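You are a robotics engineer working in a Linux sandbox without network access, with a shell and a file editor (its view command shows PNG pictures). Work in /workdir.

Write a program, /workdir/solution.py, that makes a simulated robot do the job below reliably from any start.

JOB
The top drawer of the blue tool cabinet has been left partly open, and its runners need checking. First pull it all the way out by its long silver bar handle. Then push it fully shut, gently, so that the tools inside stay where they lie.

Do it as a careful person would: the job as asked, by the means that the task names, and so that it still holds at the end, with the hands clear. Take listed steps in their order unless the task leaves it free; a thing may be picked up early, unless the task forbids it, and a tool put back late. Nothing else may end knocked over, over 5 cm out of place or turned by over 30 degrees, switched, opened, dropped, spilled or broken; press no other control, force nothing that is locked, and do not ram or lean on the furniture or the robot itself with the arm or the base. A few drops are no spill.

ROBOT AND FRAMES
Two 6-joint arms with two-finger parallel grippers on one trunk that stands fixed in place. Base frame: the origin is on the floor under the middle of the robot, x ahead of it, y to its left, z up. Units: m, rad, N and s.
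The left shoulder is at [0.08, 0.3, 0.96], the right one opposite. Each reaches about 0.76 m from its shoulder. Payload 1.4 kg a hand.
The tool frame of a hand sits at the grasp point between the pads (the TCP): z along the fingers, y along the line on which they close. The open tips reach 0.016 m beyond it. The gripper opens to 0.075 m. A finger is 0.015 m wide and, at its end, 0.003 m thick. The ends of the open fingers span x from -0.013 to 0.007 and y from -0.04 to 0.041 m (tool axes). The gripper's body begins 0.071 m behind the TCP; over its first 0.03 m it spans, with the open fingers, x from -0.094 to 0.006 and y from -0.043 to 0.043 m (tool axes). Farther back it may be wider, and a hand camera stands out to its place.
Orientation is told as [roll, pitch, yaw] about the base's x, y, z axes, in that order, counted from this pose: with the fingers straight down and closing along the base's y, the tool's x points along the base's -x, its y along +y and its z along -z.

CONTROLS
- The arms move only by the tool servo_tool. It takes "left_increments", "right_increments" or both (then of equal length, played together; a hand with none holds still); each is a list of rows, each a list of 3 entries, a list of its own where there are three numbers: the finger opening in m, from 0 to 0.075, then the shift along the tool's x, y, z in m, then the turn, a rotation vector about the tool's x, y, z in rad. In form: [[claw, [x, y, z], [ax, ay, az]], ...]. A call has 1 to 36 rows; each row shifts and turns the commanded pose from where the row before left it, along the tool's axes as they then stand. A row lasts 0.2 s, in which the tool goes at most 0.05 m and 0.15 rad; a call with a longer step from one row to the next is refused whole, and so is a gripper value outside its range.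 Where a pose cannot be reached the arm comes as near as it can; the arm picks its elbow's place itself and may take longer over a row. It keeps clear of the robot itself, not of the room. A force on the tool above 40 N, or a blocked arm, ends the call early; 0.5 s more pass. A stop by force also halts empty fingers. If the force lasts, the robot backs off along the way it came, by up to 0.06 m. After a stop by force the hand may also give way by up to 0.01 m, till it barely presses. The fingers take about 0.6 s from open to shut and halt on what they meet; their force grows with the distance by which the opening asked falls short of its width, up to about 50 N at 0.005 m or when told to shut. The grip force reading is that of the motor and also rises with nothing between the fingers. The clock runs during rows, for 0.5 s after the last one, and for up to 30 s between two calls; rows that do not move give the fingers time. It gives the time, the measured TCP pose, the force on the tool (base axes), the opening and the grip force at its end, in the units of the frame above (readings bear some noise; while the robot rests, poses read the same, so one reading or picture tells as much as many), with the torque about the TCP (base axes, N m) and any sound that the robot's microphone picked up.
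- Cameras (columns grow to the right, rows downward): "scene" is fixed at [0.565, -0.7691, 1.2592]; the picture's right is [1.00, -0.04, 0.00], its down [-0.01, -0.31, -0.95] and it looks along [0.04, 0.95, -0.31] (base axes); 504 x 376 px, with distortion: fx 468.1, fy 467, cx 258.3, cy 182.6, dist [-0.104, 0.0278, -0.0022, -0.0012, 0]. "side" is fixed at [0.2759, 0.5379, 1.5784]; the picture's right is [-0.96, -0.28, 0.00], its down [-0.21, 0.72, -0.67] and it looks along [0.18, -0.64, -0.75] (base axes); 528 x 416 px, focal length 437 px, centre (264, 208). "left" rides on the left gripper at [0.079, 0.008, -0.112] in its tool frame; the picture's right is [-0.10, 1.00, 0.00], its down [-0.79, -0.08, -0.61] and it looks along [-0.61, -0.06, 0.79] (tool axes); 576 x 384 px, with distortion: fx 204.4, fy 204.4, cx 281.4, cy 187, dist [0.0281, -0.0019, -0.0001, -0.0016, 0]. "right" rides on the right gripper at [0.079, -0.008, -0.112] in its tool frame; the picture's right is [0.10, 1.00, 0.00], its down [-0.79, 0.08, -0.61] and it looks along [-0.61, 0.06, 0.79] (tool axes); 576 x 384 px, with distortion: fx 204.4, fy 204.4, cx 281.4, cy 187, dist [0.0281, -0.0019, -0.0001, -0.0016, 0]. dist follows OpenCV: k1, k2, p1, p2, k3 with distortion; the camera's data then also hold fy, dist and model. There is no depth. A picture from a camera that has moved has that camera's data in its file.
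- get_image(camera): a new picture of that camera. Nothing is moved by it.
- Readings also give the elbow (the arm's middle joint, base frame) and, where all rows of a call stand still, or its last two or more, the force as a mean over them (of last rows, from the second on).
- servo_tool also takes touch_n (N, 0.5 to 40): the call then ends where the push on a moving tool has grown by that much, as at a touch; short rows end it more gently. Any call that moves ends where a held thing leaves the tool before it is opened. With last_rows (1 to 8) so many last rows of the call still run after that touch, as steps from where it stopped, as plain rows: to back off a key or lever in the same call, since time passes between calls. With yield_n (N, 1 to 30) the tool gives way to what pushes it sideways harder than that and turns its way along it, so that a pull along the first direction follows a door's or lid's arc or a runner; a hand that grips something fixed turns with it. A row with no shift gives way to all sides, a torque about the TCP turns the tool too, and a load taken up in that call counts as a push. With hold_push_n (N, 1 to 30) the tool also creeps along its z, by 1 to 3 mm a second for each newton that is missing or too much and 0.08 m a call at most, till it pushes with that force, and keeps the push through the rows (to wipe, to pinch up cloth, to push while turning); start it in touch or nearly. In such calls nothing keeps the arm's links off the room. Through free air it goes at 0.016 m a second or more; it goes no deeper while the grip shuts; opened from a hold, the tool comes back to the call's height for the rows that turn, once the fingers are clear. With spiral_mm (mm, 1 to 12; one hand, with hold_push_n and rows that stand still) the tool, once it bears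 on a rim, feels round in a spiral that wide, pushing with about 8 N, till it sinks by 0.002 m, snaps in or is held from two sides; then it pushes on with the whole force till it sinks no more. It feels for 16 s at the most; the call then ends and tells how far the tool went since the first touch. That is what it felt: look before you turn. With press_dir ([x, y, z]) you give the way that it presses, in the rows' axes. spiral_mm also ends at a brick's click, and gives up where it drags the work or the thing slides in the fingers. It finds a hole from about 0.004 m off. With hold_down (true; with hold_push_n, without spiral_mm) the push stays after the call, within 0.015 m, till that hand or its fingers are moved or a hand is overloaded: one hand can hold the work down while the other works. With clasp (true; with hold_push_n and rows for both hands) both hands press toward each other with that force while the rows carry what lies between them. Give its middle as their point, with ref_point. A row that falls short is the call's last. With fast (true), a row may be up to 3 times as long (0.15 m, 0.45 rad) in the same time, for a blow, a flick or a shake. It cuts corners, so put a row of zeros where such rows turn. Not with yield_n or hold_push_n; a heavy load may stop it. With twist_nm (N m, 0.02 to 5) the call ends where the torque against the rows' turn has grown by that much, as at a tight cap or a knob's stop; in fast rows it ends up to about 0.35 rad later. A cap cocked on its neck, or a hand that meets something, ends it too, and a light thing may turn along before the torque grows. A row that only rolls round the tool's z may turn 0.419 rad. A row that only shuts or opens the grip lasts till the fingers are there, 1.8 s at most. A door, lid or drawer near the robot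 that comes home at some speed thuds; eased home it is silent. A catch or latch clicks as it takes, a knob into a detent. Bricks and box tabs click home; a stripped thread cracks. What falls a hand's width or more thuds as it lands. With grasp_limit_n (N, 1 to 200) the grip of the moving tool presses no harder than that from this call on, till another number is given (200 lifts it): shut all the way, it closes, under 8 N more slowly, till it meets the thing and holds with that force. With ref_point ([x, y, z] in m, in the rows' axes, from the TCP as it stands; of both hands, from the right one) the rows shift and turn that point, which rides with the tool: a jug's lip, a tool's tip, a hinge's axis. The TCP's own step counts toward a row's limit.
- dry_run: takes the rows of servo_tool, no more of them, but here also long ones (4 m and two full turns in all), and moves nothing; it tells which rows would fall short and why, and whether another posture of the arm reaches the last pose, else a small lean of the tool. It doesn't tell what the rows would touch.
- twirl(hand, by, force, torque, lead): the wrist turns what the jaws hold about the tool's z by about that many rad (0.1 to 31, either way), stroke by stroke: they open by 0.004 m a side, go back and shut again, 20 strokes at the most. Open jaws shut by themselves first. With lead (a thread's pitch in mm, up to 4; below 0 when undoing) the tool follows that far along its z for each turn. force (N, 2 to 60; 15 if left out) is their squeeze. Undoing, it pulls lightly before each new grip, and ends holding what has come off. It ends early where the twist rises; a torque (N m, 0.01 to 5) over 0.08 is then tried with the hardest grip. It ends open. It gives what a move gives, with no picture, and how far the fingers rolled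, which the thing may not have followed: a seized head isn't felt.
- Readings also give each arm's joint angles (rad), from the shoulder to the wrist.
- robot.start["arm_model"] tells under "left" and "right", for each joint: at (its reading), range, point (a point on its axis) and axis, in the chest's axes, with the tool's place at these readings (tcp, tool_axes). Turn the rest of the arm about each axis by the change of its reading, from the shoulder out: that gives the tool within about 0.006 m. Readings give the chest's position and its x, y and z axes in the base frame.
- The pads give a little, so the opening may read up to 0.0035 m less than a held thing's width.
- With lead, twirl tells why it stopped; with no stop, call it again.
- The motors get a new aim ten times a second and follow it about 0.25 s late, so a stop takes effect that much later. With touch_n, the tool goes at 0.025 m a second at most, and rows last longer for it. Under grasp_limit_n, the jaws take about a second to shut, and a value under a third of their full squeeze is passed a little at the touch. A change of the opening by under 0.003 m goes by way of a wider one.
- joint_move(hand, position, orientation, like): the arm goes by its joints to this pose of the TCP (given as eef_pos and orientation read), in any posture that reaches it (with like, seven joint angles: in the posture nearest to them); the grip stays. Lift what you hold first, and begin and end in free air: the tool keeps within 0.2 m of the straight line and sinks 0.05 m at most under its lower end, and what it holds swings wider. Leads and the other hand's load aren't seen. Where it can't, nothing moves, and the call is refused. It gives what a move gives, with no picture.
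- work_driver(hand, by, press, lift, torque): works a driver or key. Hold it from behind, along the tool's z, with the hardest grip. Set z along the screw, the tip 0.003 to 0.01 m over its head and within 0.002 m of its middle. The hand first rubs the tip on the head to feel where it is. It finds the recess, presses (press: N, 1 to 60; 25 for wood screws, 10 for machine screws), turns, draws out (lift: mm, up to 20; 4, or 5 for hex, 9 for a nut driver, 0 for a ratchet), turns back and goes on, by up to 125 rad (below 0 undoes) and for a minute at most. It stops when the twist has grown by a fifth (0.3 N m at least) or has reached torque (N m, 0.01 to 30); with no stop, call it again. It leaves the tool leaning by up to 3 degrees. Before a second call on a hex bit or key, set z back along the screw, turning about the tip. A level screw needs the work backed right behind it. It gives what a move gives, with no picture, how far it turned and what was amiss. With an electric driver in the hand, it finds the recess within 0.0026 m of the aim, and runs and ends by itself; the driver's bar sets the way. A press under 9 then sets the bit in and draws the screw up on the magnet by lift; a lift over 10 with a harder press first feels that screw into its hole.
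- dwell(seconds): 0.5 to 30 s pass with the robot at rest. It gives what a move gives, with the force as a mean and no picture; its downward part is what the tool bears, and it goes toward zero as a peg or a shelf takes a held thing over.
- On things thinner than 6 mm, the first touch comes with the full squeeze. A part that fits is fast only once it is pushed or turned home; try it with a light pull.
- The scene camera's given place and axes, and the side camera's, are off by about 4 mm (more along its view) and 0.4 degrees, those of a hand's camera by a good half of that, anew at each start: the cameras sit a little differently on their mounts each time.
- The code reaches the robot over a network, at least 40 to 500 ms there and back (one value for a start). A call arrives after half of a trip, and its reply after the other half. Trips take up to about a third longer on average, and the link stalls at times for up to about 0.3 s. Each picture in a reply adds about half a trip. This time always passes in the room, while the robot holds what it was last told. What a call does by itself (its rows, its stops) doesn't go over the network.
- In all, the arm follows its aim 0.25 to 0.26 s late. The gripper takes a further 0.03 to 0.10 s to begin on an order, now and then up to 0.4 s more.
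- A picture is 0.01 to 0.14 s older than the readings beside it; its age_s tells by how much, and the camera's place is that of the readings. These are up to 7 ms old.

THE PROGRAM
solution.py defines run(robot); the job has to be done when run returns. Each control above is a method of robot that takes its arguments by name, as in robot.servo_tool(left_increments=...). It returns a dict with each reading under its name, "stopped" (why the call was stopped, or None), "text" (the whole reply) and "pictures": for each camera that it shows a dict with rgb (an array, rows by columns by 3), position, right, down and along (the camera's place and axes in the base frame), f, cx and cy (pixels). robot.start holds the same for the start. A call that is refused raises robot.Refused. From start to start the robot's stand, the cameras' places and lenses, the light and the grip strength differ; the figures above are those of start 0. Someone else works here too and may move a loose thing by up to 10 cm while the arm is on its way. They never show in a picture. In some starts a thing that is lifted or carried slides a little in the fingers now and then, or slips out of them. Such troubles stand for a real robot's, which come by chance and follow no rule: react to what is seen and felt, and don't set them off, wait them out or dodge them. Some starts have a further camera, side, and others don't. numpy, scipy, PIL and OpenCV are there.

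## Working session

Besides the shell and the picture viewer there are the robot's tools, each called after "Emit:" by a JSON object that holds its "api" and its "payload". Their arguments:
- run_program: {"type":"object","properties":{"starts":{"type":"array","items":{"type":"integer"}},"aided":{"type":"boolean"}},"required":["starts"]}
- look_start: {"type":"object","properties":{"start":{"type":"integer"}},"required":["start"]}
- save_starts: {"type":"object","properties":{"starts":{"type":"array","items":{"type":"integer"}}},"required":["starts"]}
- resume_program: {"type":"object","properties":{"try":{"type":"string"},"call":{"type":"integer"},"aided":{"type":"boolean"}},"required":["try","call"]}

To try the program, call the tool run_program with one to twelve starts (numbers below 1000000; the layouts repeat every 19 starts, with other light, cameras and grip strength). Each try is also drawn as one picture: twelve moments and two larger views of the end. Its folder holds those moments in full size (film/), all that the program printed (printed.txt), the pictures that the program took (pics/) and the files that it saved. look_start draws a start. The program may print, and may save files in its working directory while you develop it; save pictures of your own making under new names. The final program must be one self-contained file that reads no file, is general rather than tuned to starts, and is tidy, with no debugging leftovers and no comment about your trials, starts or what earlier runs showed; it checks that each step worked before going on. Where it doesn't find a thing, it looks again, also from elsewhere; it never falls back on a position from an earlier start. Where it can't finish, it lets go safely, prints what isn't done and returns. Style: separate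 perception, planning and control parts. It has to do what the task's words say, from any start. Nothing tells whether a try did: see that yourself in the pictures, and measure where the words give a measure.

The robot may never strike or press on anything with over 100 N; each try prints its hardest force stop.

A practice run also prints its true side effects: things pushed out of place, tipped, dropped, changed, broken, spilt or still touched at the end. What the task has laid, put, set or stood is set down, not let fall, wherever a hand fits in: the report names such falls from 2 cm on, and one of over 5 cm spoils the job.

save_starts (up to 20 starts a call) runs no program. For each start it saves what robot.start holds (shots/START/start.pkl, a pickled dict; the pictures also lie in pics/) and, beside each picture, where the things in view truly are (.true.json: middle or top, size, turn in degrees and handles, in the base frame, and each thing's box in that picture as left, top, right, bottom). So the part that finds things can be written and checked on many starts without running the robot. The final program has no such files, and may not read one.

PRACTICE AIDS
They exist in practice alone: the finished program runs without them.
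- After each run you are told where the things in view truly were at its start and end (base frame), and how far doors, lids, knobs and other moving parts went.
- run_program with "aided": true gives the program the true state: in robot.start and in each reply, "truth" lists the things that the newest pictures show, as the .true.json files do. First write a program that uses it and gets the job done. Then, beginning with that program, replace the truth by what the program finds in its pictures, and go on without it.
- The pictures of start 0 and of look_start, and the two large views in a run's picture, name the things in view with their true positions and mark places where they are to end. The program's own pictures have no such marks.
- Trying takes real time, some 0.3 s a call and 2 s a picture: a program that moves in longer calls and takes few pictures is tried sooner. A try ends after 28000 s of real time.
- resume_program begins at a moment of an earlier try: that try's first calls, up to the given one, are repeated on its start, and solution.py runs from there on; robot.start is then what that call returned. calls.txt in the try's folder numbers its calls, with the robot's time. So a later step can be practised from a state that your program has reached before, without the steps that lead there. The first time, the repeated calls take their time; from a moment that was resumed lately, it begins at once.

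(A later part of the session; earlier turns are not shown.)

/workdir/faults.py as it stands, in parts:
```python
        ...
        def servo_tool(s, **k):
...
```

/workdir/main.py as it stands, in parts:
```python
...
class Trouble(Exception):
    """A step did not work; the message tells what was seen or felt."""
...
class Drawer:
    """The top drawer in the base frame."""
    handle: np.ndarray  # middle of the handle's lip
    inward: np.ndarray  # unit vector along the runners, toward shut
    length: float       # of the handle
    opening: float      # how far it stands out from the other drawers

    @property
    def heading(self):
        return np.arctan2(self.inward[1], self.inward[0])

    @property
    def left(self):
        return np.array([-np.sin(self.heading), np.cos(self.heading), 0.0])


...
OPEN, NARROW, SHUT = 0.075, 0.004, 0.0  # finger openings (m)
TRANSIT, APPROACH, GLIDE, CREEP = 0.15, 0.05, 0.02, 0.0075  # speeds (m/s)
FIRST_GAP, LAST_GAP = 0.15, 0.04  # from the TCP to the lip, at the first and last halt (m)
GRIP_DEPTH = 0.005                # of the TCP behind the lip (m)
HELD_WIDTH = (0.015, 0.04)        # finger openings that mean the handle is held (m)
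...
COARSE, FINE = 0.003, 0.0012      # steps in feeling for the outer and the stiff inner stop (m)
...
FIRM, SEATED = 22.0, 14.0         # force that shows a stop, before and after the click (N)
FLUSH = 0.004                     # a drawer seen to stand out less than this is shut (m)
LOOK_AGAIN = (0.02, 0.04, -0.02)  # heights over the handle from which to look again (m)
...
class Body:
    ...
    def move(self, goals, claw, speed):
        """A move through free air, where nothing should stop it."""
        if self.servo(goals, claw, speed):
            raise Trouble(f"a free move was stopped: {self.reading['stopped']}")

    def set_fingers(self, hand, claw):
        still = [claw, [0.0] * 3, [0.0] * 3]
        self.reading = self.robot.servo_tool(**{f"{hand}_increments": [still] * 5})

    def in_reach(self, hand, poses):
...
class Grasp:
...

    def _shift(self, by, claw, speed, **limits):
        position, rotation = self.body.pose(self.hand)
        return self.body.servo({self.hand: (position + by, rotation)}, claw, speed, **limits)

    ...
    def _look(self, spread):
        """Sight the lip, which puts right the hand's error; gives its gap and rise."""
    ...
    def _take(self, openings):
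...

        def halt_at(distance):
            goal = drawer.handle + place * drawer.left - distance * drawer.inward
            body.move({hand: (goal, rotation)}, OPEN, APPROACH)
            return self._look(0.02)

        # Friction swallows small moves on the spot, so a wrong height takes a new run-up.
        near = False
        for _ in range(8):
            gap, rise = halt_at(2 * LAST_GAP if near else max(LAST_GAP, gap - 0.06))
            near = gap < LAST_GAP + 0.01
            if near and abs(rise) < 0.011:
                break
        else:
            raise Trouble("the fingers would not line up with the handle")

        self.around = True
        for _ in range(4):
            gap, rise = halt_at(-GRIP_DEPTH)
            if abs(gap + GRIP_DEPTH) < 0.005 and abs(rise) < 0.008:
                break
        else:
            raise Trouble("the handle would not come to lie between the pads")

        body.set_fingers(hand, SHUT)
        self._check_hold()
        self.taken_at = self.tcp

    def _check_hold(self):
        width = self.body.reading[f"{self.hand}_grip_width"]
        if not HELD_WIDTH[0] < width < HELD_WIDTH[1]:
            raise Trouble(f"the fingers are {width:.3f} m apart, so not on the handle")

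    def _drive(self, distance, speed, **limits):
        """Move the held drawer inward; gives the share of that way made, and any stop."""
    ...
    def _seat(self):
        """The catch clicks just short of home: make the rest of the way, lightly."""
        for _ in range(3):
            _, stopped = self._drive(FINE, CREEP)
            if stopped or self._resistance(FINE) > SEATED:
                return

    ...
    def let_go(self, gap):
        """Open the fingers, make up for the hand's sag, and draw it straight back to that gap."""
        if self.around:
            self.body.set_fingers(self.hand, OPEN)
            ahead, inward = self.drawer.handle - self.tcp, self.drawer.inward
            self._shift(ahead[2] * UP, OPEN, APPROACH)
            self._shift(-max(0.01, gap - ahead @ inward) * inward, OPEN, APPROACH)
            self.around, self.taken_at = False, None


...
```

```bash
cd /workdir && grep -v "_feel/_drive\|_glide/_drive" runs/011_start34/out.txt | cut -c1-260 | sed -n 1,110p; tail -14 runs/011_start34/out.txt | cut -c1-200;  tail -10 runs/011_start32/out.txt | cut -c1-200
```

```text
   2.8 survey r n=9 d=0.2381 [0.3698, -0.1486, 1.0641] F [0.1, -0.8, -2.7] w 0.0042 q [1.6  1.02 0.27] [0.08] []
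    locate_drawer TROUBLE no blue cabinet is in view
   6.3 survey r n=3 d=0.0840 [0.3534, -0.2292, 1.0767] F [3.9, 1.7, 2.9] w 0.0042 q [1.7  1.06 0.08] [0.08] []
    locate_drawer TROUBLE no blue cabinet is in view
  10.6 survey r n=6 d=0.1594 [0.3431, -0.0738, 1.0664] F [-3.1, -3.1, -3.5] w 0.0042 q [1.44 1.13 0.49] [0.08] []
    locate_drawer Drawer(handle=array([ 0.7084, -0.0564,  0.9094]), inward=array([ 0.9999, -0.0141,  0.    ]), length=np.float64(0.5857058141196871), opening=np.float64(0.0719784136237182))
  15.2 face_handle l n=8 d=0.2242 [0.3297, 0.452, 1.0974] F [-2.3, -4.8, -6.7] w 0.004 q [ 1.7   1.06 -0.73] [0.08] []
  19.5 face_handle r n=16 d=0.2620 [0.5594, -0.0407, 0.9126] F [-4.4, -3.5, 5.4] w 0.0747 q [ 2.11 -1.07  1.66] [0.08] []
  21.9 pull_out/_persist/_take/_find r n=2 d=0.0168 [0.5597, -0.0405, 0.9193] F [0.0, 0.3, -3.6] w 0.0747 q [ 2.11 -1.03  1.66] [0.08] []
  24.7 pull_out/_persist/_take/_find r n=4 d=0.0301 [0.5601, -0.0415, 0.9479] F [-0.1, 0.1, -3.9] w 0.0747 q [ 2.1  -0.93  1.65] [0.08] []
    measure_lip [ 0.1397 -0.0306]
   dry ['right hand would fall short: row 17 (row 17: the arm is stretched; short by 0.012 m and 0.0 rad; no clear post']
   dry ['every row is in reach']
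    choose_grip (array([ 0.6994, -0.07  ,  0.9173]), array([[ 0.0141,  0.1392,  0.9902],       [ 0.9999, -0.002 , -0.0139],       [ 0.    ,  0.9903, -0.1392]]))
  29.6 pull_out/_persist/_take/halt_at r n=8 d=0.0724 [0.6175, -0.0664, 0.9291] F [-5.4, -1.7, 1.5] w 0.0747 q [ 1.93 -0.96  1.65] [0.08] []
    measure_lip [ 0.0791 -0.0116]
  32.5 pull_out/_persist/_take/halt_at r n=5 d=0.0408 [0.6581, -0.0696, 0.9222] F [-5.2, -2.1, 1.9] w 0.0747 q [ 1.74 -0.89  1.64] [0.08] []
    measure_lip [ 0.0392 -0.0003]
  35.6 pull_out/_persist/_take/halt_at r n=5 d=0.0442 [0.7019, -0.0688, 0.9224] F [-6.1, -2.0, 2.3] w 0.0747 q [ 1.48 -0.74  1.63] [0.08] []
    measure_lip [-0.0028 -0.0048]
  39.1 pull_out/_persist/_take/set_fingers r n=5 d=0.0000 [0.7018, -0.0687, 0.921] F [-3.7, -0.5, 0.2] w 0.0272 q [ 1.48 -0.74  1.61] [0.08] []
  60.5 pull_out/_persist/let_go/set_fingers r n=5 d=0.0000 [0.6017, -0.0701, 0.9179] F [-0.4, -0.1, 0.3] w 0.0748 q [ 2.   -0.96  1.63] [0.1473] []
  61.8 pull_out/_persist/let_go r n=1 d=0.0006 [0.601, -0.0691, 0.92] F [3.9, 0.2, -0.4] w 0.0748 q [ 2.   -0.97  1.64] [0.1473] []
  63.3 pull_out/_persist/let_go r n=2 d=0.0114 [0.5903, -0.0693, 0.9179] F [3.2, 2.0, -2.6] w 0.0748 q [ 2.05 -0.98  1.64] [0.1473] []
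    measure_lip [0.039  0.0002]
   dry ['every row is in reach']
    choose_grip (array([ 0.63  , -0.04  ,  0.9181]), array([[ 0.0233,  0.1391,  0.99  ],       [ 0.9997, -0.0032, -0.0231],       [ 0.    ,  0.9903, -0.1392]]))
  66.7 pull_out/_persist/_take/halt_at r n=4 d=0.0302 [0.5877, -0.0397, 0.9297] F [-3.8, -2.6, 1.1] w 0.0748 q [ 2.   -0.99  1.65] [0.1473] []
    measure_lip [ 0.0378 -0.0119]
  69.7 pull_out/_persist/_take/halt_at r n=5 d=0.0439 [0.5476, -0.0368, 0.9061] F [3.6, 1.8, -4.0] w 0.0748 q [ 2.14 -1.1   1.67] [0.1473] []
    measure_lip [0.0807 0.0124]
  72.8 pull_out/_persist/_take/halt_at r n=5 d=0.0425 [0.5853, -0.0379, 0.9336] F [-3.3, -0.8, 1.8] w 0.0748 q [ 2.   -1.    1.67] [0.1473] []
    measure_lip [ 0.0427 -0.0159]
  75.8 pull_out/_persist/_take/halt_at r n=5 d=0.0406 [0.5508, -0.0388, 0.9034] F [3.5, 1.3, -2.8] w 0.0748 q [ 2.13 -1.06  1.67] [0.1473] []
    measure_lip [0.0778 0.015 ]
  78.9 pull_out/_persist/_take/halt_at r n=5 d=0.0406 [0.5849, -0.04, 0.931] F [-4.0, -2.6, 2.1] w 0.0748 q [ 2.01 -1.02  1.66] [0.1473] []
    measure_lip [ 0.0439 -0.0138]
  81.7 pull_out/_persist/_take/halt_at r n=4 d=0.0387 [0.5522, -0.0386, 0.9061] F [4.0, 1.8, -1.0] w 0.0748 q [ 2.13 -1.06  1.67] [0.1473] []
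    measure_lip [0.0777 0.0122]
  84.6 pull_out/_persist/_take/halt_at r n=4 d=0.0395 [0.5858, -0.0378, 0.9315] F [-3.0, -2.2, 1.7] w 0.0748 q [ 2.   -1.01  1.67] [0.1473] []
    measure_lip [ 0.0437 -0.0145]
  87.5 pull_out/_persist/_take/halt_at r n=4 d=0.0392 [0.5526, -0.0399, 0.903] F [5.4, 1.8, -3.7] w 0.0748 q [ 2.13 -1.06  1.67] [0.1473] []
    measure_lip [0.0765 0.0158]
    measure_lip [0.0765 0.0156]
   dry ['every row is in reach']
    choose_grip (array([ 0.6291, -0.04  ,  0.9186]), array([[ 0.0233,  0.1391,  0.99  ],       [ 0.9997, -0.0032, -0.0231],       [ 0.    ,  0.9903, -0.1392]]))
  91.9 pull_out/_persist/_take/halt_at r n=4 d=0.0396 [0.5854, -0.0378, 0.9329] F [-5.1, -2.0, 2.9] w 0.0748 q [ 2.   -1.    1.66] [0.1473] []
    measure_lip [ 0.0429 -0.015 ]
  95.0 pull_out/_persist/_take/halt_at r n=5 d=0.0400 [0.552, -0.0389, 0.9041] F [4.6, 1.4, -3.3] w 0.0748 q [ 2.13 -1.06  1.66] [0.1473] []
    measure_lip [0.0757 0.0147]
  97.8 pull_out/_persist/_take/halt_at r n=4 d=0.0385 [0.5843, -0.039, 0.9302] F [-5.5, -2.2, 2.6] w 0.0748 q [ 2.01 -1.01  1.66] [0.1473] []
    measure_lip [ 0.0455 -0.013 ]
 100.5 pull_out/_persist/_take/halt_at r n=4 d=0.0370 [0.5525, -0.0391, 0.9063] F [3.2, 2.1, -1.5] w 0.0748 q [ 2.13 -1.06  1.67] [0.1473] []
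    measure_lip [0.0761 0.0122]
 103.4 pull_out/_persist/_take/halt_at r n=4 d=0.0380 [0.5854, -0.0372, 0.9315] F [-5.3, -2.3, 2.5] w 0.0748 q [ 2.   -1.    1.66] [0.1473] []
    measure_lip [ 0.0415 -0.0136]
 106.5 pull_out/_persist/_take/halt_at r n=5 d=0.0410 [0.5497, -0.0398, 0.905] F [3.9, 1.9, -2.2] w 0.0748 q [ 2.14 -1.07  1.67] [0.1473] []
    measure_lip [0.079  0.0133]
 109.7 pull_out/_persist/_take/halt_at r n=5 d=0.0412 [0.5854, -0.0388, 0.933] F [-1.5, 0.1, 2.2] w 0.0748 q [ 2.   -1.    1.67] [0.1473] []
    measure_lip [ 0.0425 -0.0153]
 112.7 pull_out/_persist/_take/halt_at r n=5 d=0.0405 [0.5519, -0.0383, 0.9031] F [3.8, 2.2, -3.2] w 0.0748 q [ 2.13 -1.06  1.67] [0.1473] []
    measure_lip [0.0774 0.0154]
    measure_lip [0.0775 0.0153]
   dry ['every row is in reach']
    choose_grip (array([ 0.6293, -0.04  ,  0.9184]), array([[ 0.0233,  0.1391,  0.99  ],       [ 0.9997, -0.0032, -0.0231],       [ 0.    ,  0.9903, -0.1392]]))
 117.3 pull_out/_persist/_take/halt_at r n=5 d=0.0403 [0.5852, -0.0386, 0.9334] F [-2.8, -1.2, 1.5] w 0.0748 q [ 2.   -1.02  1.66] [0.1473] []
    measure_lip [ 0.0436 -0.0158]
 120.1 pull_out/_persist/_take/halt_at r n=4 d=0.0397 [0.5512, -0.0404, 0.9045] F [3.5, 0.7, -2.7] w 0.0748 q [ 2.14 -1.06  1.67] [0.1473] []
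    measure_lip [0.0777 0.0141]
 123.1 pull_out/_persist/_take/halt_at r n=5 d=0.0402 [0.586, -0.0377, 0.9288] F [-4.8, -1.1, 1.3] w 0.0748 q [ 2.   -1.01  1.66] [0.1473] []
    measure_lip [ 0.0397 -0.0105]
 126.1 pull_out/_persist/_take/halt_at r n=5 d=0.0460 [0.6318, -0.0403, 0.9212] F [-4.6, -1.6, 2.1] w 0.0748 q [ 1.79 -0.9   1.65] [0.1473] []
    measure_lip [-0.0028 -0.0034]
 129.6 pull_out/_persist/_take/set_fingers r n=5 d=0.0000 [0.6323, -0.0398, 0.9206] F [-2.8, 0.4, -0.1] w 0.0267 q [ 1.79 -0.9   1.64] [0.1473] []
 180.8 push_shut/_persist/let_go/set_fingers r n=5 d=0.0000 [0.3642, -0.0351, 0.9277] F [0.5, 1.2, 0.2] w 0.0748 q [ 2.69 -1.18  1.79] [0.375] []
 182.4 push_shut/_persist/let_go r n=2 d=0.0103 [0.3642, -0.0351, 0.9208] F [-0.1, -0.2, 4.1] w 0.0748 q [ 2.69 -1.24  1.79] [0.375] []
 183.7 push_shut/_persist/let_go r n=1 d=0.0100 [0.3544, -0.0343, 0.9175] F [2.1, 1.4, 0.4] w 0.0748 q [ 2.71 -1.23  1.8 ] [0.375] []
    measure_lip [ 0.0444 -0.0001]
   dry ['right hand would fall short: row 8 (row 8: the arm is stretched; short by 0.01 m and 0.0 rad; no clear posture']
   dry ['every row is in reach']
    choose_grip (array([ 0.3985, -0.07  ,  0.9174]), array([[ 0.0069,  0.1392,  0.9902],       [ 1.    , -0.001 , -0.0069],       [ 0.    ,  0.9903, -0.1392]]))
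 187.6 push_shut/_persist/_take/halt_at r n=4 d=0.0357 [0.3575, -0.0701, 0.9181] F [0.6, 1.2, -3.4] w 0.0748 q [ 2.84 -1.41  1.76] [0.375] []
    measure_lip [ 0.044  -0.0013]
 190.6 push_shut/_persist/_take/halt_at r n=5 d=0.0490 [0.4053, -0.0711, 0.9203] F [-3.7, -2.5, 3.9] w 0.0748 q [ 2.73 -1.39  1.72] [0.375] []
    measure_lip [-0.0035 -0.0039]
 193.9 push_shut/_persist/_take/set_fingers r n=5 d=0.0000 [0.4058, -0.0711, 0.9191] F [-1.3, 0.0, -0.5] w 0.027 q [ 2.72 -1.38  1.71] [0.375] []
 244.1 _push/_feel/_seat/_drive r n=1 d=0.0012 [0.7738, -0.0673, 0.9213] F [-7.9, -2.5, 0.1] w 0.0262 q [ 0.92 -0.5   1.58] [0.0063] []
 245.4 _push/_feel/_seat/_drive r n=1 d=0.0012 [0.776, -0.0675, 0.9212] F [-9.3, -2.8, 0.6] w 0.0262 q [ 0.89 -0.48  1.58] [0.0043] []
 246.7 _push/_feel/_seat/_drive r n=1 d=0.0012 [0.7771, -0.0674, 0.9213] F [-7.3, -2.4, 0.7] w 0.0262 q [ 0.88 -0.48  1.58] [0.003] []
 249.2 <module>/let_go/set_fingers r n=5 d=0.0000 [0.7774, -0.068, 0.9221] F [0.1, 0.3, -0.4] w 0.0749 q [ 0.88 -0.48  1.57] [0.0027] ["right hand out of reach, approached as far as the arm can: row 1 (row 1: the arm can't take that pose from thi"]
 250.5 let_go r n=1 d=0.0035 [0.7769, -0.066, 0.9147] F [3.9, 0.9, 0.7] w 0.0749 q [ 0.88 -0.51  1.57] [0.0027] []
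 254.8 let_go r n=16 d=0.1540 [0.6225, -0.0672, 0.8952] F [4.3, 1.4, -3.0] w 0.0749 q [ 1.9  -1.06  1.58] [0.003] []
 258.9 survey r n=15 d=0.3160 [0.3662, -0.2009, 1.0703] F [-1.5, -0.4, -4.1] w 0.0045 q [1.69 1.   0.15] [0.003] []
    locate_drawer Drawer(handle=array([ 0.7942, -0.0582,  0.9101]), inward=array([ 0.9998, -0.0205,  0.    ]), length=np.float64(0.5992966088864983), opening=np.float64(0.003603423028336958))
 236.6 _persist/_push/_feel/_drive r n=1 d=0.0012 [0.7672, -0.0673, 0.9216] F [-2.5, -1.2, -0.2] w 0.0262 q [ 0.99 -0.53  1.58] [0.013] []
 237.9 _persist/_push/_feel/_drive r n=1 d=0.0012 [0.7682, -0.0684, 0.9215] F [-3.7, -1.4, 0.3] w 0.0262 q [ 0.98 -0.53  1.58] [0.0123] []
 239.2 _persist/_push/_feel/_drive r n=1 d=0.0012 [0.7688, -0.0676, 0.921] F [-9.7, -4.0, 0.9] w 0.0262 q [ 0.97 -0.52  1.58] [0.0117] []
 240.4 _persist/_push/_feel/_drive r n=1 d=0.0012 [0.7709, -0.067, 0.9212] F [-9.5, -3.4, 0.8] w 0.0262 q [ 0.95 -0.51  1.58] [0.0094] []
 241.7 _persist/_push/_feel/_drive r n=1 d=0.0012 [0.7719, -0.0673, 0.9213] F [-8.4, -2.3, 0.7] w 0.0262 q [ 0.94 -0.51  1.58] [0.0083] []
 242.9 _persist/_push/_feel/_drive r n=1 d=0.0012 [0.7727, -0.0675, 0.9212] F [-7.5, -2.8, 1.0] w 0.0262 q [ 0.93 -0.5   1.58] [0.0073] ['heard: click (injected)']
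 244.1 _push/_feel/_seat/_drive r n=1 d=0.0012 [0.7738, -0.0673, 0.9213] F [-7.9, -2.5, 0.1] w 0.0262 q [ 0.92 -0.5   1.58] [0.0063] []
 245.4 _push/_feel/_seat/_drive r n=1 d=0.0012 [0.776, -0.0675, 0.9212] F [-9.3, -2.8, 0.6] w 0.0262 q [ 0.89 -0.48  1.58] [0.0043] []
 246.7 _push/_feel/_seat/_drive r n=1 d=0.0012 [0.7771, -0.0674, 0.9213] F [-7.3, -2.4, 0.7] w 0.0262 q [ 0.88 -0.48  1.58] [0.003] []
 249.2 <module>/let_go/set_fingers r n=5 d=0.0000 [0.7774, -0.068, 0.9221] F [0.1, 0.3, -0.4] w 0.0749 q [ 0.88 -0.48  1.57] [0.0027] ["right hand out of reach, approached as far as the arm can: row 1
 250.5 let_go r n=1 d=0.0035 [0.7769, -0.066, 0.9147] F [3.9, 0.9, 0.7] w 0.0749 q [ 0.88 -0.51  1.57] [0.0027] []
 254.8 let_go r n=16 d=0.1540 [0.6225, -0.0672, 0.8952] F [4.3, 1.4, -3.0] w 0.0749 q [ 1.9  -1.06  1.58] [0.003] []
 258.9 survey r n=15 d=0.3160 [0.3662, -0.2009, 1.0703] F [-1.5, -0.4, -4.1] w 0.0045 q [1.69 1.   0.15] [0.003] []
    locate_drawer Drawer(handle=array([ 0.7942, -0.0582,  0.9101]), inward=array([ 0.9998, -0.0205,  0.    ]), length=np.float64(0.5992966088864983), opening=np.float64(0.003603423028336958))
 120.1 _persist/_push/_feel/_drive r n=1 d=0.0012 [0.7841, -0.1018, 0.9207] F [-10.2, -1.6, 0.3] w 0.0278 q [ 0.93 -0.57  1.57] [0.0068] []
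 121.0 _persist/_push/_feel/_drive r n=1 d=0.0012 [0.7858, -0.1018, 0.9214] F [1.1, 1.1, 0.1] w 0.0278 q [ 0.91 -0.56  1.57] [0.0052] ['heard: click (injected)']
 121.8 _push/_feel/_seat/_drive r n=1 d=0.0012 [0.7862, -0.1017, 0.921] F [-10.4, -2.3, 0.0] w 0.0278 q [ 0.91 -0.56  1.57] [0.0048] []
 122.7 _push/_feel/_seat/_drive r n=1 d=0.0012 [0.7879, -0.1016, 0.9208] F [-6.3, -2.1, 0.1] w 0.0278 q [ 0.89 -0.55  1.57] [0.0032] []
 123.5 _push/_feel/_seat/_drive r n=1 d=0.0012 [0.7895, -0.1018, 0.9207] F [-10.3, -2.5, 0.6] w 0.0278 q [ 0.87 -0.54  1.57] [0.0016] []
 125.6 <module>/let_go/set_fingers r n=5 d=0.0000 [0.7871, -0.1013, 0.9061] F [-18.0, -5.5, 2.4] w 0.0743 q [ 0.88 -0.49  1.59] [0.0016] []
 126.7 let_go r n=2 d=0.0107 [0.7875, -0.1017, 0.9071] F [-9.5, -3.0, -1.0] w 0.0743 q [ 0.88 -0.49  1.59] [0.0016] []
 130.5 let_go r n=16 d=0.1575 [0.6315, -0.1027, 0.9026] F [4.7, 1.1, -2.5] w 0.0747 q [ 1.93 -1.    1.61] [0.0016] []
 134.2 survey r n=15 d=0.3117 [0.3664, -0.1937, 1.0684] F [0.3, -0.2, -3.8] w 0.0034 q [1.69 1.   0.17] [0.0016] []
    locate_drawer Drawer(handle=array([ 0.7654, -0.0342,  0.9176]), inward=array([0.9994, 0.0357, 0.    ]), length=np.float64(0.578215168754038), opening=np.float64(0.002140905575099144))
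```

```bash
cd /workdir && grep -c "out of reach" runs/00[68]_*/out.txt | tr '\n' ' '; python3 - <<'EOF'
s=open('main.py').read()
def rep(old,new):
    global s
    assert s.count(old)==1,old
    s=s.replace(old,new)
rep('''        def halt_at(distance):
            goal = drawer.handle + place * drawer.left - distance * drawer.inward
            body.move({hand: (goal, rotation)}, OPEN, APPROACH)
            return self._look(0.02)

        # Friction swallows small moves on the spot, so a wrong height takes a new run-up.
        near = False
        for _ in range(8):
            gap, rise = halt_at(2 * LAST_GAP if near else max(LAST_GAP, gap - 0.06))
            near = gap < LAST_GAP + 0.01
            if near and abs(rise) < 0.011:
                break
''','''        def halt_at(distance, run_up=0.0):
            goal = drawer.handle + place * drawer.left - (distance + run_up) * drawer.inward
            body.move({hand: (goal, rotation)}, OPEN, APPROACH)
            if run_up:
                self._shift(run_up * drawer.inward, OPEN, APPROACH)
            return self._look(0.02)

        # Joint friction swallows small moves, so the hand comes to each halt moving inward.
        for _ in range(8):
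            run_up = RUN_UP if gap < LAST_GAP + 0.01 else 0.0
            gap, rise = halt_at(max(LAST_GAP, gap - 0.06), run_up)
            if gap < LAST_GAP + 0.01 and abs(rise) < 0.012:
                break
''')
rep('''GRIP_DEPTH = 0.005  ''','''RUN_UP = 0.03                     # enough travel to take up the joints' friction (m)
GRIP_DEPTH = 0.005  ''')
rep('''        for _ in range(3):
            _, stopped = self._drive(FINE, CREEP)''','''        for _ in range(8):
            _, stopped = self._drive(FINE, CREEP)''')
rep("FLUSH = 0.004 ","FLUSH = 0.003 ")
open('main.py','w').write(s)
EOF
cat main.py devwrap.py faults.py > solution.py; python3 -c "import solution"; awk 'length>100' main.py
```

```text
runs/006_start1/out.txt:0 runs/006_start3/out.txt:0 runs/008_start20/out.txt:0 runs/008_start21/out.txt:0 runs/008_start22/out.txt:0 runs/008_start23/out.txt:0 runs/008_start24/out.txt:0 runs/008_start25/out.txt:0 runs/008_start26/out.txt:0 runs/008_start27/out.txt:0 runs/008_start28/out.txt:0 runs/008_start29/out.txt:0 runs/008_start30/out.txt:0 runs/008_start31/out.txt:0 
```

Emit:
{"api": "run_program", "payload": {"starts": [34,32,30,35,36,37], "aided": true}}

```text
start 34: the program ran to its end; ended at 217 s after 122 calls; force stops 0; side effects: none; picture: runs/012_start34/film.png
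truly, at the start (base frame, m): top tool cabinet drawer middle [0.852, -0.05, 0.852], slid to 0.08 (shut 0.0, open 0.375)
truly, at the end (base frame, m): top tool cabinet drawer middle [0.932, -0.05, 0.852], slid to 0.0003 (shut 0.0, open 0.375)
truly, parts that move: top tool cabinet drawer slides from 0 (shut) to 375 (open) mm: 80 at the start, -0 to 375 on the way, 0.3 at the end; kitchen scale tare button slides from 0 (shut) to 2 (open) mm: -0 at the start, -0 to -0 on the way, -0 at the end; second tool cabinet drawer slides from 0 (shut) to 375 (open) mm: 0 at the start, 0 to 0 on the way, 0 at the end; third tool cabinet drawer slides from 0 (shut) to 375 (open) mm: 0 at the start, 0 to 0 on the way, 0 at the end
Setback: the fingers are 0.000 m apart, so not on the handle.
The drawer is out at its stop, about 0.37 m.
Setback: the fingers are 0.000 m apart, so not on the handle.
The drawer is shut, flush with the others, and the hands are clear.

start 32: the program ran to its end; ended at 135 s after 101 calls; force stops 1, the hardest at 61 N; side effects: none; picture: runs/012_start32/film.png
truly, at the start (base frame, m): top tool cabinet drawer middle [0.852, -0.05, 0.852], slid to 0.08 (shut 0.0, open 0.375)
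truly, at the end (base frame, m): top tool cabinet drawer middle [0.931, -0.05, 0.852], slid to 0.001 (shut 0.0, open 0.375)
truly, parts that move: top tool cabinet drawer slides from 0 (shut) to 375 (open) mm: 80 at the start, 0.9 to 375 on the way, 1 at the end; kitchen scale tare button slides from 0 (shut) to 2 (open) mm: -0 at the start, -0 to -0 on the way, -0 at the end; second tool cabinet drawer slides from 0 (shut) to 375 (open) mm: 0 at the start, 0 to 0 on the way, 0 at the end; third tool cabinet drawer slides from 0 (shut) to 375 (open) mm: 0 at the start, 0 to 0 on the way, 0 at the end
The drawer is out at its stop, about 0.40 m.
Setback: the fingers are 0.001 m apart, so not on the handle.
The drawer is shut, flush with the others, and the hands are clear.

start 30: the program ran to its end; ended at 220 s after 165 calls; force stops 0; side effects: none; picture: runs/012_start30/film.png
truly, at the start (base frame, m): top tool cabinet drawer middle [0.802, -0.05, 0.852], slid to 0.08 (shut 0.0, open 0.375)
truly, at the end (base frame, m): top tool cabinet drawer middle [0.882, -0.05, 0.852], slid to 0.0001 (shut 0.0, open 0.375)
truly, parts that move: top tool cabinet drawer slides from 0 (shut) to 375 (open) mm: 80 at the start, -0 to 375 on the way, 0.1 at the end; kitchen scale tare button slides from 0 (shut) to 2 (open) mm: -0 at the start, -0 to -0 on the way, -0 at the end; second tool cabinet drawer slides from 0 (shut) to 375 (open) mm: 0 at the start, 0 to 0 on the way, 0 at the end; third tool cabinet drawer slides from 0 (shut) to 375 (open) mm: 0 at the start, 0 to 0 on the way, 0 at the end
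Setback: the fingers are 0.000 m apart, so not on the handle.
The drawer is out at its stop, about 0.36 m.
Setback: the fingers are 0.000 m apart, so not on the handle.
The drawer is shut, flush with the others, and the hands are clear.

start 35: the program ran to its end; ended at 247 s after 144 calls; force stops 0; side effects: none; picture: runs/012_start35/film.png
truly, at the start (base frame, m): top tool cabinet drawer middle [0.802, -0.05, 0.852], slid to 0.08 (shut 0.0, open 0.375)
truly, at the end (base frame, m): top tool cabinet drawer middle [0.882, -0.05, 0.852], slid to 0.0 (shut 0.0, open 0.375)
truly, parts that move: top tool cabinet drawer slides from 0 (shut) to 375 (open) mm: 80 at the start, -0 to 375 on the way, 0 at the end; kitchen scale tare button slides from 0 (shut) to 2 (open) mm: -0 at the start, -0 to -0 on the way, -0 at the end; second tool cabinet drawer slides from 0 (shut) to 375 (open) mm: 0 at the start, 0 to 0 on the way, 0 at the end; third tool cabinet drawer slides from 0 (shut) to 375 (open) mm: 0 at the start, 0 to 0 on the way, 0 at the end
Setback: the fingers are 0.000 m apart, so not on the handle.
The drawer is out at its stop, about 0.36 m.
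Setback: the fingers are 0.000 m apart, so not on the handle.
The drawer is shut, flush with the others, and the hands are clear.

start 36: the program ran to its end; ended at 204 s after 143 calls; force stops 0; side effects: none; picture: runs/012_start36/film.png
truly, at the start (base frame, m): top tool cabinet drawer middle [0.802, -0.05, 0.852], slid to 0.08 (shut 0.0, open 0.375)
truly, at the end (base frame, m): top tool cabinet drawer middle [0.882, -0.05, 0.852], slid to 0.0002 (shut 0.0, open 0.375)
truly, parts that move: top tool cabinet drawer slides from 0 (shut) to 375 (open) mm: 80 at the start, -0 to 375 on the way, 0.2 at the end; kitchen scale tare button slides from 0 (shut) to 2 (open) mm: -0 at the start, -0 to -0 on the way, -0 at the end; second tool cabinet drawer slides from 0 (shut) to 375 (open) mm: 0 at the start, 0 to 0 on the way, 0 at the end; third tool cabinet drawer slides from 0 (shut) to 375 (open) mm: 0 at the start, 0 to 0 on the way, 0 at the end
Setback: the fingers are 0.000 m apart, so not on the handle.
The drawer is out at its stop, about 0.37 m.
Setback: the fingers are 0.000 m apart, so not on the handle.
The drawer is shut, flush with the others, and the hands are clear.

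start 37: the program ran to its end; ended at 184 s after 141 calls; force stops 0; side effects: none; picture: runs/012_start37/film.png
truly, at the start (base frame, m): top tool cabinet drawer middle [0.802, -0.05, 0.852], slid to 0.08 (shut 0.0, open 0.375)
truly, at the end (base frame, m): top tool cabinet drawer middle [0.882, -0.05, 0.852], slid to 0.0003 (shut 0.0, open 0.375)
truly, parts that move: top tool cabinet drawer slides from 0 (shut) to 375 (open) mm: 80 at the start, -0 to 375 on the way, 0.3 at the end; kitchen scale tare button slides from 0 (shut) to 2 (open) mm: -0 at the start, -0 to -0 on the way, -0 at the end; second tool cabinet drawer slides from 0 (shut) to 375 (open) mm: 0 at the start, 0 to 0 on the way, 0 at the end; third tool cabinet drawer slides from 0 (shut) to 375 (open) mm: 0 at the start, 0 to 0 on the way, 0 at the end
Setback: the fingers are 0.000 m apart, so not on the handle.
The drawer is out at its stop, about 0.37 m.
Setback: the fingers are 0.000 m apart, so not on the handle.
The drawer is shut, flush with the others, and the hands are clear.
```

```bash
cd /workdir && grep -n -B12 -A6 "stopped in\|stopped" runs/012_start32/out.txt | cut -c1-300 | tail -40; tail -30 runs/012_start32/calls.txt | cut -c1-300
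```

```text
21-    measure_lip [-0.0077  0.0019]
22-  26.1 pull_out/_persist/_take/set_fingers r n=5 d=0.0000 [0.7123, -0.0998, 0.92] F [-5.0, -1.1, 0.2] w 0.0296 q [ 1.49 -0.79  1.6 ] [0.0797] []
23-  27.2 _persist/_pull/_feel/_drive r n=2 d=0.0030 [0.7118, -0.0997, 0.9205] F [5.8, 2.6, 0.9] w 0.0295 q [ 1.5  -0.8   1.59] [0.0798] []
24-  28.2 _persist/_pull/_feel/_drive r n=2 d=0.0030 [0.7096, -0.0994, 0.9206] F [7.4, 2.4, -0.2] w 0.029 q [ 1.51 -0.82  1.59] [0.0817] []
25-  29.3 _persist/_pull/_feel/_drive r n=2 d=0.0030 [0.7081, -0.0991, 0.9205] F [9.1, 2.3, -0.2] w 0.0285 q [ 1.52 -0.84  1.59] [0.0831] []
26-  30.3 _persist/_pull/_feel/_drive r n=2 d=0.0030 [0.7052, -0.0989, 0.9208] F [8.9, 3.8, 0.0] w 0.0284 q [ 1.54 -0.86  1.58] [0.0861] []
27-  31.4 _persist/_pull/_feel/_drive r n=2 d=0.0030 [0.7018, -0.0991, 0.9205] F [9.3, 2.3, -0.6] w 0.0287 q [ 1.56 -0.87  1.59] [0.0893] []
28-  35.0 _persist/_pull/_glide/_drive r n=15 d=0.0600 [0.6404, -0.0996, 0.9202] F [8.5, 5.4, -1.2] w 0.0287 q [ 1.89 -1.05  1.59] [0.1509] []
29-  39.3 _persist/_pull/_glide/_drive r n=15 d=0.0600 [0.6093, -0.1057, 0.9202] F [2.1, 1.0, -0.3] w 0.024 q [ 2.05 -1.04  1.61] [0.1511] []
30-  43.0 _persist/_pull/_glide/_drive r n=15 d=0.0600 [0.5514, -0.1058, 0.9203] F [9.2, 4.5, 0.2] w 0.024 q [ 2.3  -1.17  1.62] [0.2087] []
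31-  46.6 _persist/_pull/_glide/_drive r n=15 d=0.0600 [0.4904, -0.1071, 0.9198] F [7.3, 3.7, 0.3] w 0.024 q [ 2.54 -1.29  1.63] [0.2701] []
32-  50.3 _persist/_pull/_glide/_drive r n=15 d=0.0600 [0.4286, -0.1063, 0.9193] F [6.1, 4.4, -0.5] w 0.0242 q [ 2.76 -1.4   1.66] [0.3315] []
33:  53.8 _persist/_pull/_glide/_drive r n=15 d=0.0600 [0.3851, -0.1055, 0.9188] F [0.6, 0.8, -1.1] w 0.0242 q [ 2.9  -1.46  1.68] [0.375] ['stopped in row 14 (right hand): the force on the tool changed by as much as was asked; the commanded pose now ']
34-  54.8 _persist/_pull/_feel/_drive r n=2 d=0.0030 [0.3848, -0.1053, 0.919] F [3.6, 0.5, 0.8] w 0.0242 q [ 2.9  -1.46  1.68] [0.375] []
35-  55.9 _persist/_pull/_feel/_drive r n=2 d=0.0030 [0.3842, -0.1053, 0.9193] F [9.8, 0.3, 0.1] w 0.0239 q [ 2.9  -1.46  1.68] [0.375] []
36-  56.9 _persist/_pull/_feel/_drive r n=2 d=0.0030 [0.3839, -0.1051, 0.9194] F [13.7, 0.6, 0.1] w 0.0239 q [ 2.9  -1.46  1.69] [0.375] []
37-  58.0 _persist/_pull/_feel/_drive r n=2 d=0.0030 [0.3833, -0.1053, 0.9189] F [17.4, 0.3, -2.0] w 0.0239 q [ 2.9  -1.46  1.69] [0.375] []
38-  59.0 _persist/_pull/_feel/_drive r n=2 d=0.0030 [0.3823, -0.1059, 0.9181] F [22.1, 1.5, -4.8] w 0.0239 q [ 2.9  -1.45  1.69] [0.375] []
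39-  60.1 _persist/_pull/_feel/_drive r n=2 d=0.0030 [0.382, -0.1056, 0.9181] F [23.9, 2.6, -1.2] w 0.0239 q [ 2.9  -1.45  1.69] [0.375] []
--
79- 115.5 _persist/_push/_feel/_drive r n=1 d=0.0012 [0.7768, -0.0986, 0.9206] F [-14.8, -5.2, 2.3] w 0.0278 q [ 1.   -0.6   1.58] [0.0135] []
80- 116.5 _persist/_push/_feel/_drive r n=1 d=0.0012 [0.7784, -0.0989, 0.9205] F [-15.8, -5.2, 2.2] w 0.0278 q [ 0.98 -0.59  1.58] [0.0123] []
81- 117.4 _persist/_push/_feel/_drive r n=1 d=0.0012 [0.7789, -0.0988, 0.9205] F [-15.3, -4.7, 1.7] w 0.0278 q [ 0.98 -0.59  1.58] [0.0114] []
82- 118.2 _persist/_push/_feel/_drive r n=1 d=0.0012 [0.7809, -0.0985, 0.9206] F [-6.5, -1.8, 0.2] w 0.0278 q [ 0.96 -0.58  1.58] [0.0096] []
83- 119.1 _persist/_push/_feel/_drive r n=1 d=0.0012 [0.7815, -0.0986, 0.9208] F [-8.2, -3.2, 0.3] w 0.0278 q [ 0.95 -0.57  1.57] [0.0088] ['heard: click (injected)']
84- 119.9 _push/_feel/_seat/_drive r n=1 d=0.0012 [0.7833, -0.0988, 0.9204] F [-13.6, -4.2, 1.5] w 0.0278 q [ 0.93 -0.56  1.57] [0.007] []
85- 120.8 _push/_feel/_seat/_drive r n=1 d=0.0012 [0.7842, -0.0986, 0.921] F [-7.9, -3.1, 0.2] w 0.0278 q [ 0.92 -0.56  1.57] [0.006] []
86- 121.6 _push/_feel/_seat/_drive r n=1 d=0.0012 [0.7853, -0.0988, 0.921] F [-7.8, -2.9, 1.3] w 0.0278 q [ 0.91 -0.55  1.57] [0.0051] []
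87- 122.5 _push/_feel/_seat/_drive r n=1 d=0.0012 [0.7874, -0.0985, 0.9208] F [-8.6, -2.3, 0.1] w 0.0278 q [ 0.88 -0.54  1.57] [0.0031] []
88- 123.3 _push/_feel/_seat/_drive r n=1 d=0.0012 [0.7882, -0.0986, 0.921] F [-7.7, -2.9, -0.1] w 0.0278 q [ 0.87 -0.53  1.57] [0.002] []
89- 124.2 _push/_feel/_seat/_drive r n=1 d=0.0012 [0.7892, -0.0987, 0.9211] F [-10.0, -1.9, -0.2] w 0.0278 q [ 0.86 -0.53  1.57] [0.0011] ['heard: click']
90- 125.0 _push/_feel/_seat/_drive r n=1 d=0.0012 [0.79, -0.0985, 0.9203] F [-22.8, -6.3, 1.6] w 0.0278 q [ 0.85 -0.52  1.57] [0.0009] []
91: 126.0 <module>/let_go/set_fingers r n=5 d=0.0000 [0.7872, -0.0992, 0.9034] F [-7.8, -2.5, -0.4] w 0.0661 q [ 0.87 -0.51  1.59] [0.001] ['stopped in row 1 (right hand): the force on the tool passed its limit at 61 N (the readings are from after the']
92- 127.1 let_go r n=2 d=0.0132 [0.7865, -0.0995, 0.9001] F [-5.1, -2.3, -2.6] w 0.0747 q [ 0.88 -0.49  1.59] [0.001] []
93- 130.9 let_go r n=16 d=0.1569 [0.6321, -0.0997, 0.9033] F [4.4, 1.7, -2.7] w 0.075 q [ 1.92 -1.01  1.6 ] [0.001] []
94- 134.6 survey r n=15 d=0.3113 [0.3678, -0.1896, 1.0702] F [3.7, 0.8, 0.3] w 0.0035 q [1.67 1.   0.17] [0.001] []
95-    locate_drawer Drawer(handle=array([ 0.7689, -0.0341,  0.9166]), inward=array([0.9994, 0.0345, 0.    ]), length=np.float64(0.5799102158376551), opening=np.float64(0.0009663547584365359))
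72 101.2 s servo_tool
73 104.8 s servo_tool
74 107.0 s servo_tool
75 107.9 s servo_tool
76 108.8 s servo_tool
77 109.6 s servo_tool
78 110.4 s servo_tool
79 111.3 s servo_tool
80 112.1 s servo_tool
81 113.0 s servo_tool
82 113.8 s servo_tool
83 114.7 s servo_tool
84 115.5 s servo_tool
85 116.5 s servo_tool
86 117.4 s servo_tool
87 118.2 s servo_tool
88 119.1 s servo_tool
89 119.9 s servo_tool
90 120.8 s servo_tool
91 121.6 s servo_tool
92 122.5 s servo_tool
93 123.3 s servo_tool
94 124.2 s servo_tool
95 125.0 s servo_tool
96 126.0 s servo_tool
97 127.1 s servo_tool
98 130.9 s servo_tool
99 134.6 s servo_tool
100 134.7 s get_image
101 134.9 s get_image
```

```bash
cd /workdir && python3 - <<'EOF'
s=open('main.py').read()
def rep(old,new):
    global s
    assert s.count(old)==1,old
    s=s.replace(old,new)
rep('''    def set_fingers(self, hand, claw):
        still = [claw, [0.0] * 3, [0.0] * 3]
        self.reading = self.robot.servo_tool(**{f"{hand}_increments": [still] * 5})
''','''    def set_fingers(self, hand, claws):
        rows = [[float(claw), [0.0] * 3, [0.0] * 3] for claw in claws]
        self.reading = self.robot.servo_tool(**{f"{hand}_increments": rows})
''')
rep("body.set_fingers(hand, SHUT)","body.set_fingers(hand, [SHUT] * 5)")
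rep('''    def _shift(self, by, claw''','''    @property
    def width(self):
        return self.body.reading[f"{self.hand}_grip_width"]

    def _shift(self, by, claw''')
rep('''        width = self.body.reading[f"{self.hand}_grip_width"]
        if not HELD_WIDTH[0] < width < HELD_WIDTH[1]:
            raise Trouble(f"the fingers are {width:.3f} m apart, so not on the handle")
''','''        if not HELD_WIDTH[0] < self.width < HELD_WIDTH[1]:
            raise Trouble(f"the fingers are {self.width:.3f} m apart, so not on the handle")
''')
rep('''        """Open the fingers, make up for the hand's sag, and draw it straight back to that gap."""
        if self.around:
            self.body.set_fingers(self.hand, OPEN)
''','''        """Ease the fingers open, make up for the hand's sag, and draw it back to that gap."""
        if self.around:
            self.body.set_fingers(self.hand, np.linspace(np.clip(self.width, SHUT, OPEN), OPEN, 12))
''')
open('main.py','w').write(s)
EOF
cat main.py devwrap.py faults.py > solution.py; python3 -c "import solution"; awk 'length>100' main.py
```

```text
(no output)
```

Emit:
{"api": "run_program", "payload": {"starts": [32,23,38,39], "aided": true}}

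```text
start 32: the program ran to its end; ended at 163 s after 126 calls; force stops 0; side effects: none; picture: runs/013_start32/film.png
truly, at the start (base frame, m): top tool cabinet drawer middle [0.852, -0.05, 0.852], slid to 0.08 (shut 0.0, open 0.375)
truly, at the end (base frame, m): top tool cabinet drawer middle [0.932, -0.05, 0.852], slid to 0.0002 (shut 0.0, open 0.375)
truly, parts that move: top tool cabinet drawer slides from 0 (shut) to 375 (open) mm: 80 at the start, 0.2 to 375 on the way, 0.2 at the end; kitchen scale tare button slides from 0 (shut) to 2 (open) mm: -0 at the start, -0 to -0 on the way, -0 at the end; second tool cabinet drawer slides from 0 (shut) to 375 (open) mm: 0 at the start, 0 to 0 on the way, 0 at the end; third tool cabinet drawer slides from 0 (shut) to 375 (open) mm: 0 at the start, 0 to 0 on the way, 0 at the end; fourth tool cabinet drawer slides from 0 (shut) to 375 (open) mm: 0 at the start, 0 to 0 on the way, 0 at the end
Setback: the fingers are 0.000 m apart, so not on the handle.
The drawer is out at its stop, about 0.38 m.
Setback: the fingers are 0.000 m apart, so not on the handle.
The drawer is shut, flush with the others, and the hands are clear.

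start 23: the program ran to its end; ended at 196 s after 145 calls; force stops 0; side effects: none; picture: runs/013_start23/film.png
truly, at the start (base frame, m): top tool cabinet drawer middle [0.852, -0.05, 0.852], slid to 0.08 (shut 0.0, open 0.375)
truly, at the end (base frame, m): top tool cabinet drawer middle [0.932, -0.05, 0.852], slid to -0.0 (shut 0.0, open 0.375)
truly, parts that move: top tool cabinet drawer slides from 0 (shut) to 375 (open) mm: 80 at the start, -0 to 375 on the way, -0 at the end; kitchen scale tare button slides from 0 (shut) to 2 (open) mm: -0 at the start, -0 to -0 on the way, -0 at the end; second tool cabinet drawer slides from 0 (shut) to 375 (open) mm: 0 at the start, 0 to 0 on the way, 0 at the end; third tool cabinet drawer slides from 0 (shut) to 375 (open) mm: 0 at the start, 0 to 0 on the way, 0 at the end
Setback: the fingers are 0.000 m apart, so not on the handle.
The drawer is out at its stop, about 0.37 m.
Setback: the fingers are 0.000 m apart, so not on the handle.
The drawer is shut, flush with the others, and the hands are clear.

start 38: the program ran to its end; ended at 161 s after 117 calls; force stops 0; side effects: none; picture: runs/013_start38/film.png
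truly, at the start (base frame, m): top tool cabinet drawer middle [0.802, -0.1, 0.852], slid to 0.08 (shut 0.0, open 0.375)
truly, at the end (base frame, m): top tool cabinet drawer middle [0.88, -0.1, 0.852], slid to 0.0016 (shut 0.0, open 0.375)
truly, parts that move: top tool cabinet drawer slides from 0 (shut) to 375 (open) mm: 80 at the start, 1.5 to 375 on the way, 1.6 at the end; kitchen scale tare button slides from 0 (shut) to 2 (open) mm: -0 at the start, -0 to -0 on the way, -0 at the end; second tool cabinet drawer slides from 0 (shut) to 375 (open) mm: 0 at the start, 0 to 0 on the way, 0 at the end; third tool cabinet drawer slides from 0 (shut) to 375 (open) mm: 0 at the start, 0 to 0 on the way, 0 at the end
Setback: the fingers are 0.000 m apart, so not on the handle.
The drawer is out at its stop, about 0.37 m.
Setback: the fingers are 0.000 m apart, so not on the handle.
The drawer is shut, flush with the others, and the hands are clear.

start 39: the program ran to its end; ended at 154 s after 105 calls; force stops 0; side effects: none; picture: runs/013_start39/film.png
truly, at the start (base frame, m): top tool cabinet drawer middle [0.852, -0.05, 0.852], slid to 0.08 (shut 0.0, open 0.375)
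truly, at the end (base frame, m): top tool cabinet drawer middle [0.931, -0.05, 0.852], slid to 0.0009 (shut 0.0, open 0.375)
truly, parts that move: top tool cabinet drawer slides from 0 (shut) to 375 (open) mm: 80 at the start, 0.9 to 375 on the way, 0.9 at the end; kitchen scale tare button slides from 0 (shut) to 2 (open) mm: -0 at the start, -0 to -0 on the way, -0 at the end; second tool cabinet drawer slides from 0 (shut) to 375 (open) mm: 0 at the start, 0 to 0 on the way, 0 at the end; third tool cabinet drawer slides from 0 (shut) to 375 (open) mm: 0 at the start, 0 to 0 on the way, 0 at the end
The drawer is out at its stop, about 0.37 m.
Setback: the fingers are 0.000 m apart, so not on the handle.
The drawer is shut, flush with the others, and the hands are clear.
```

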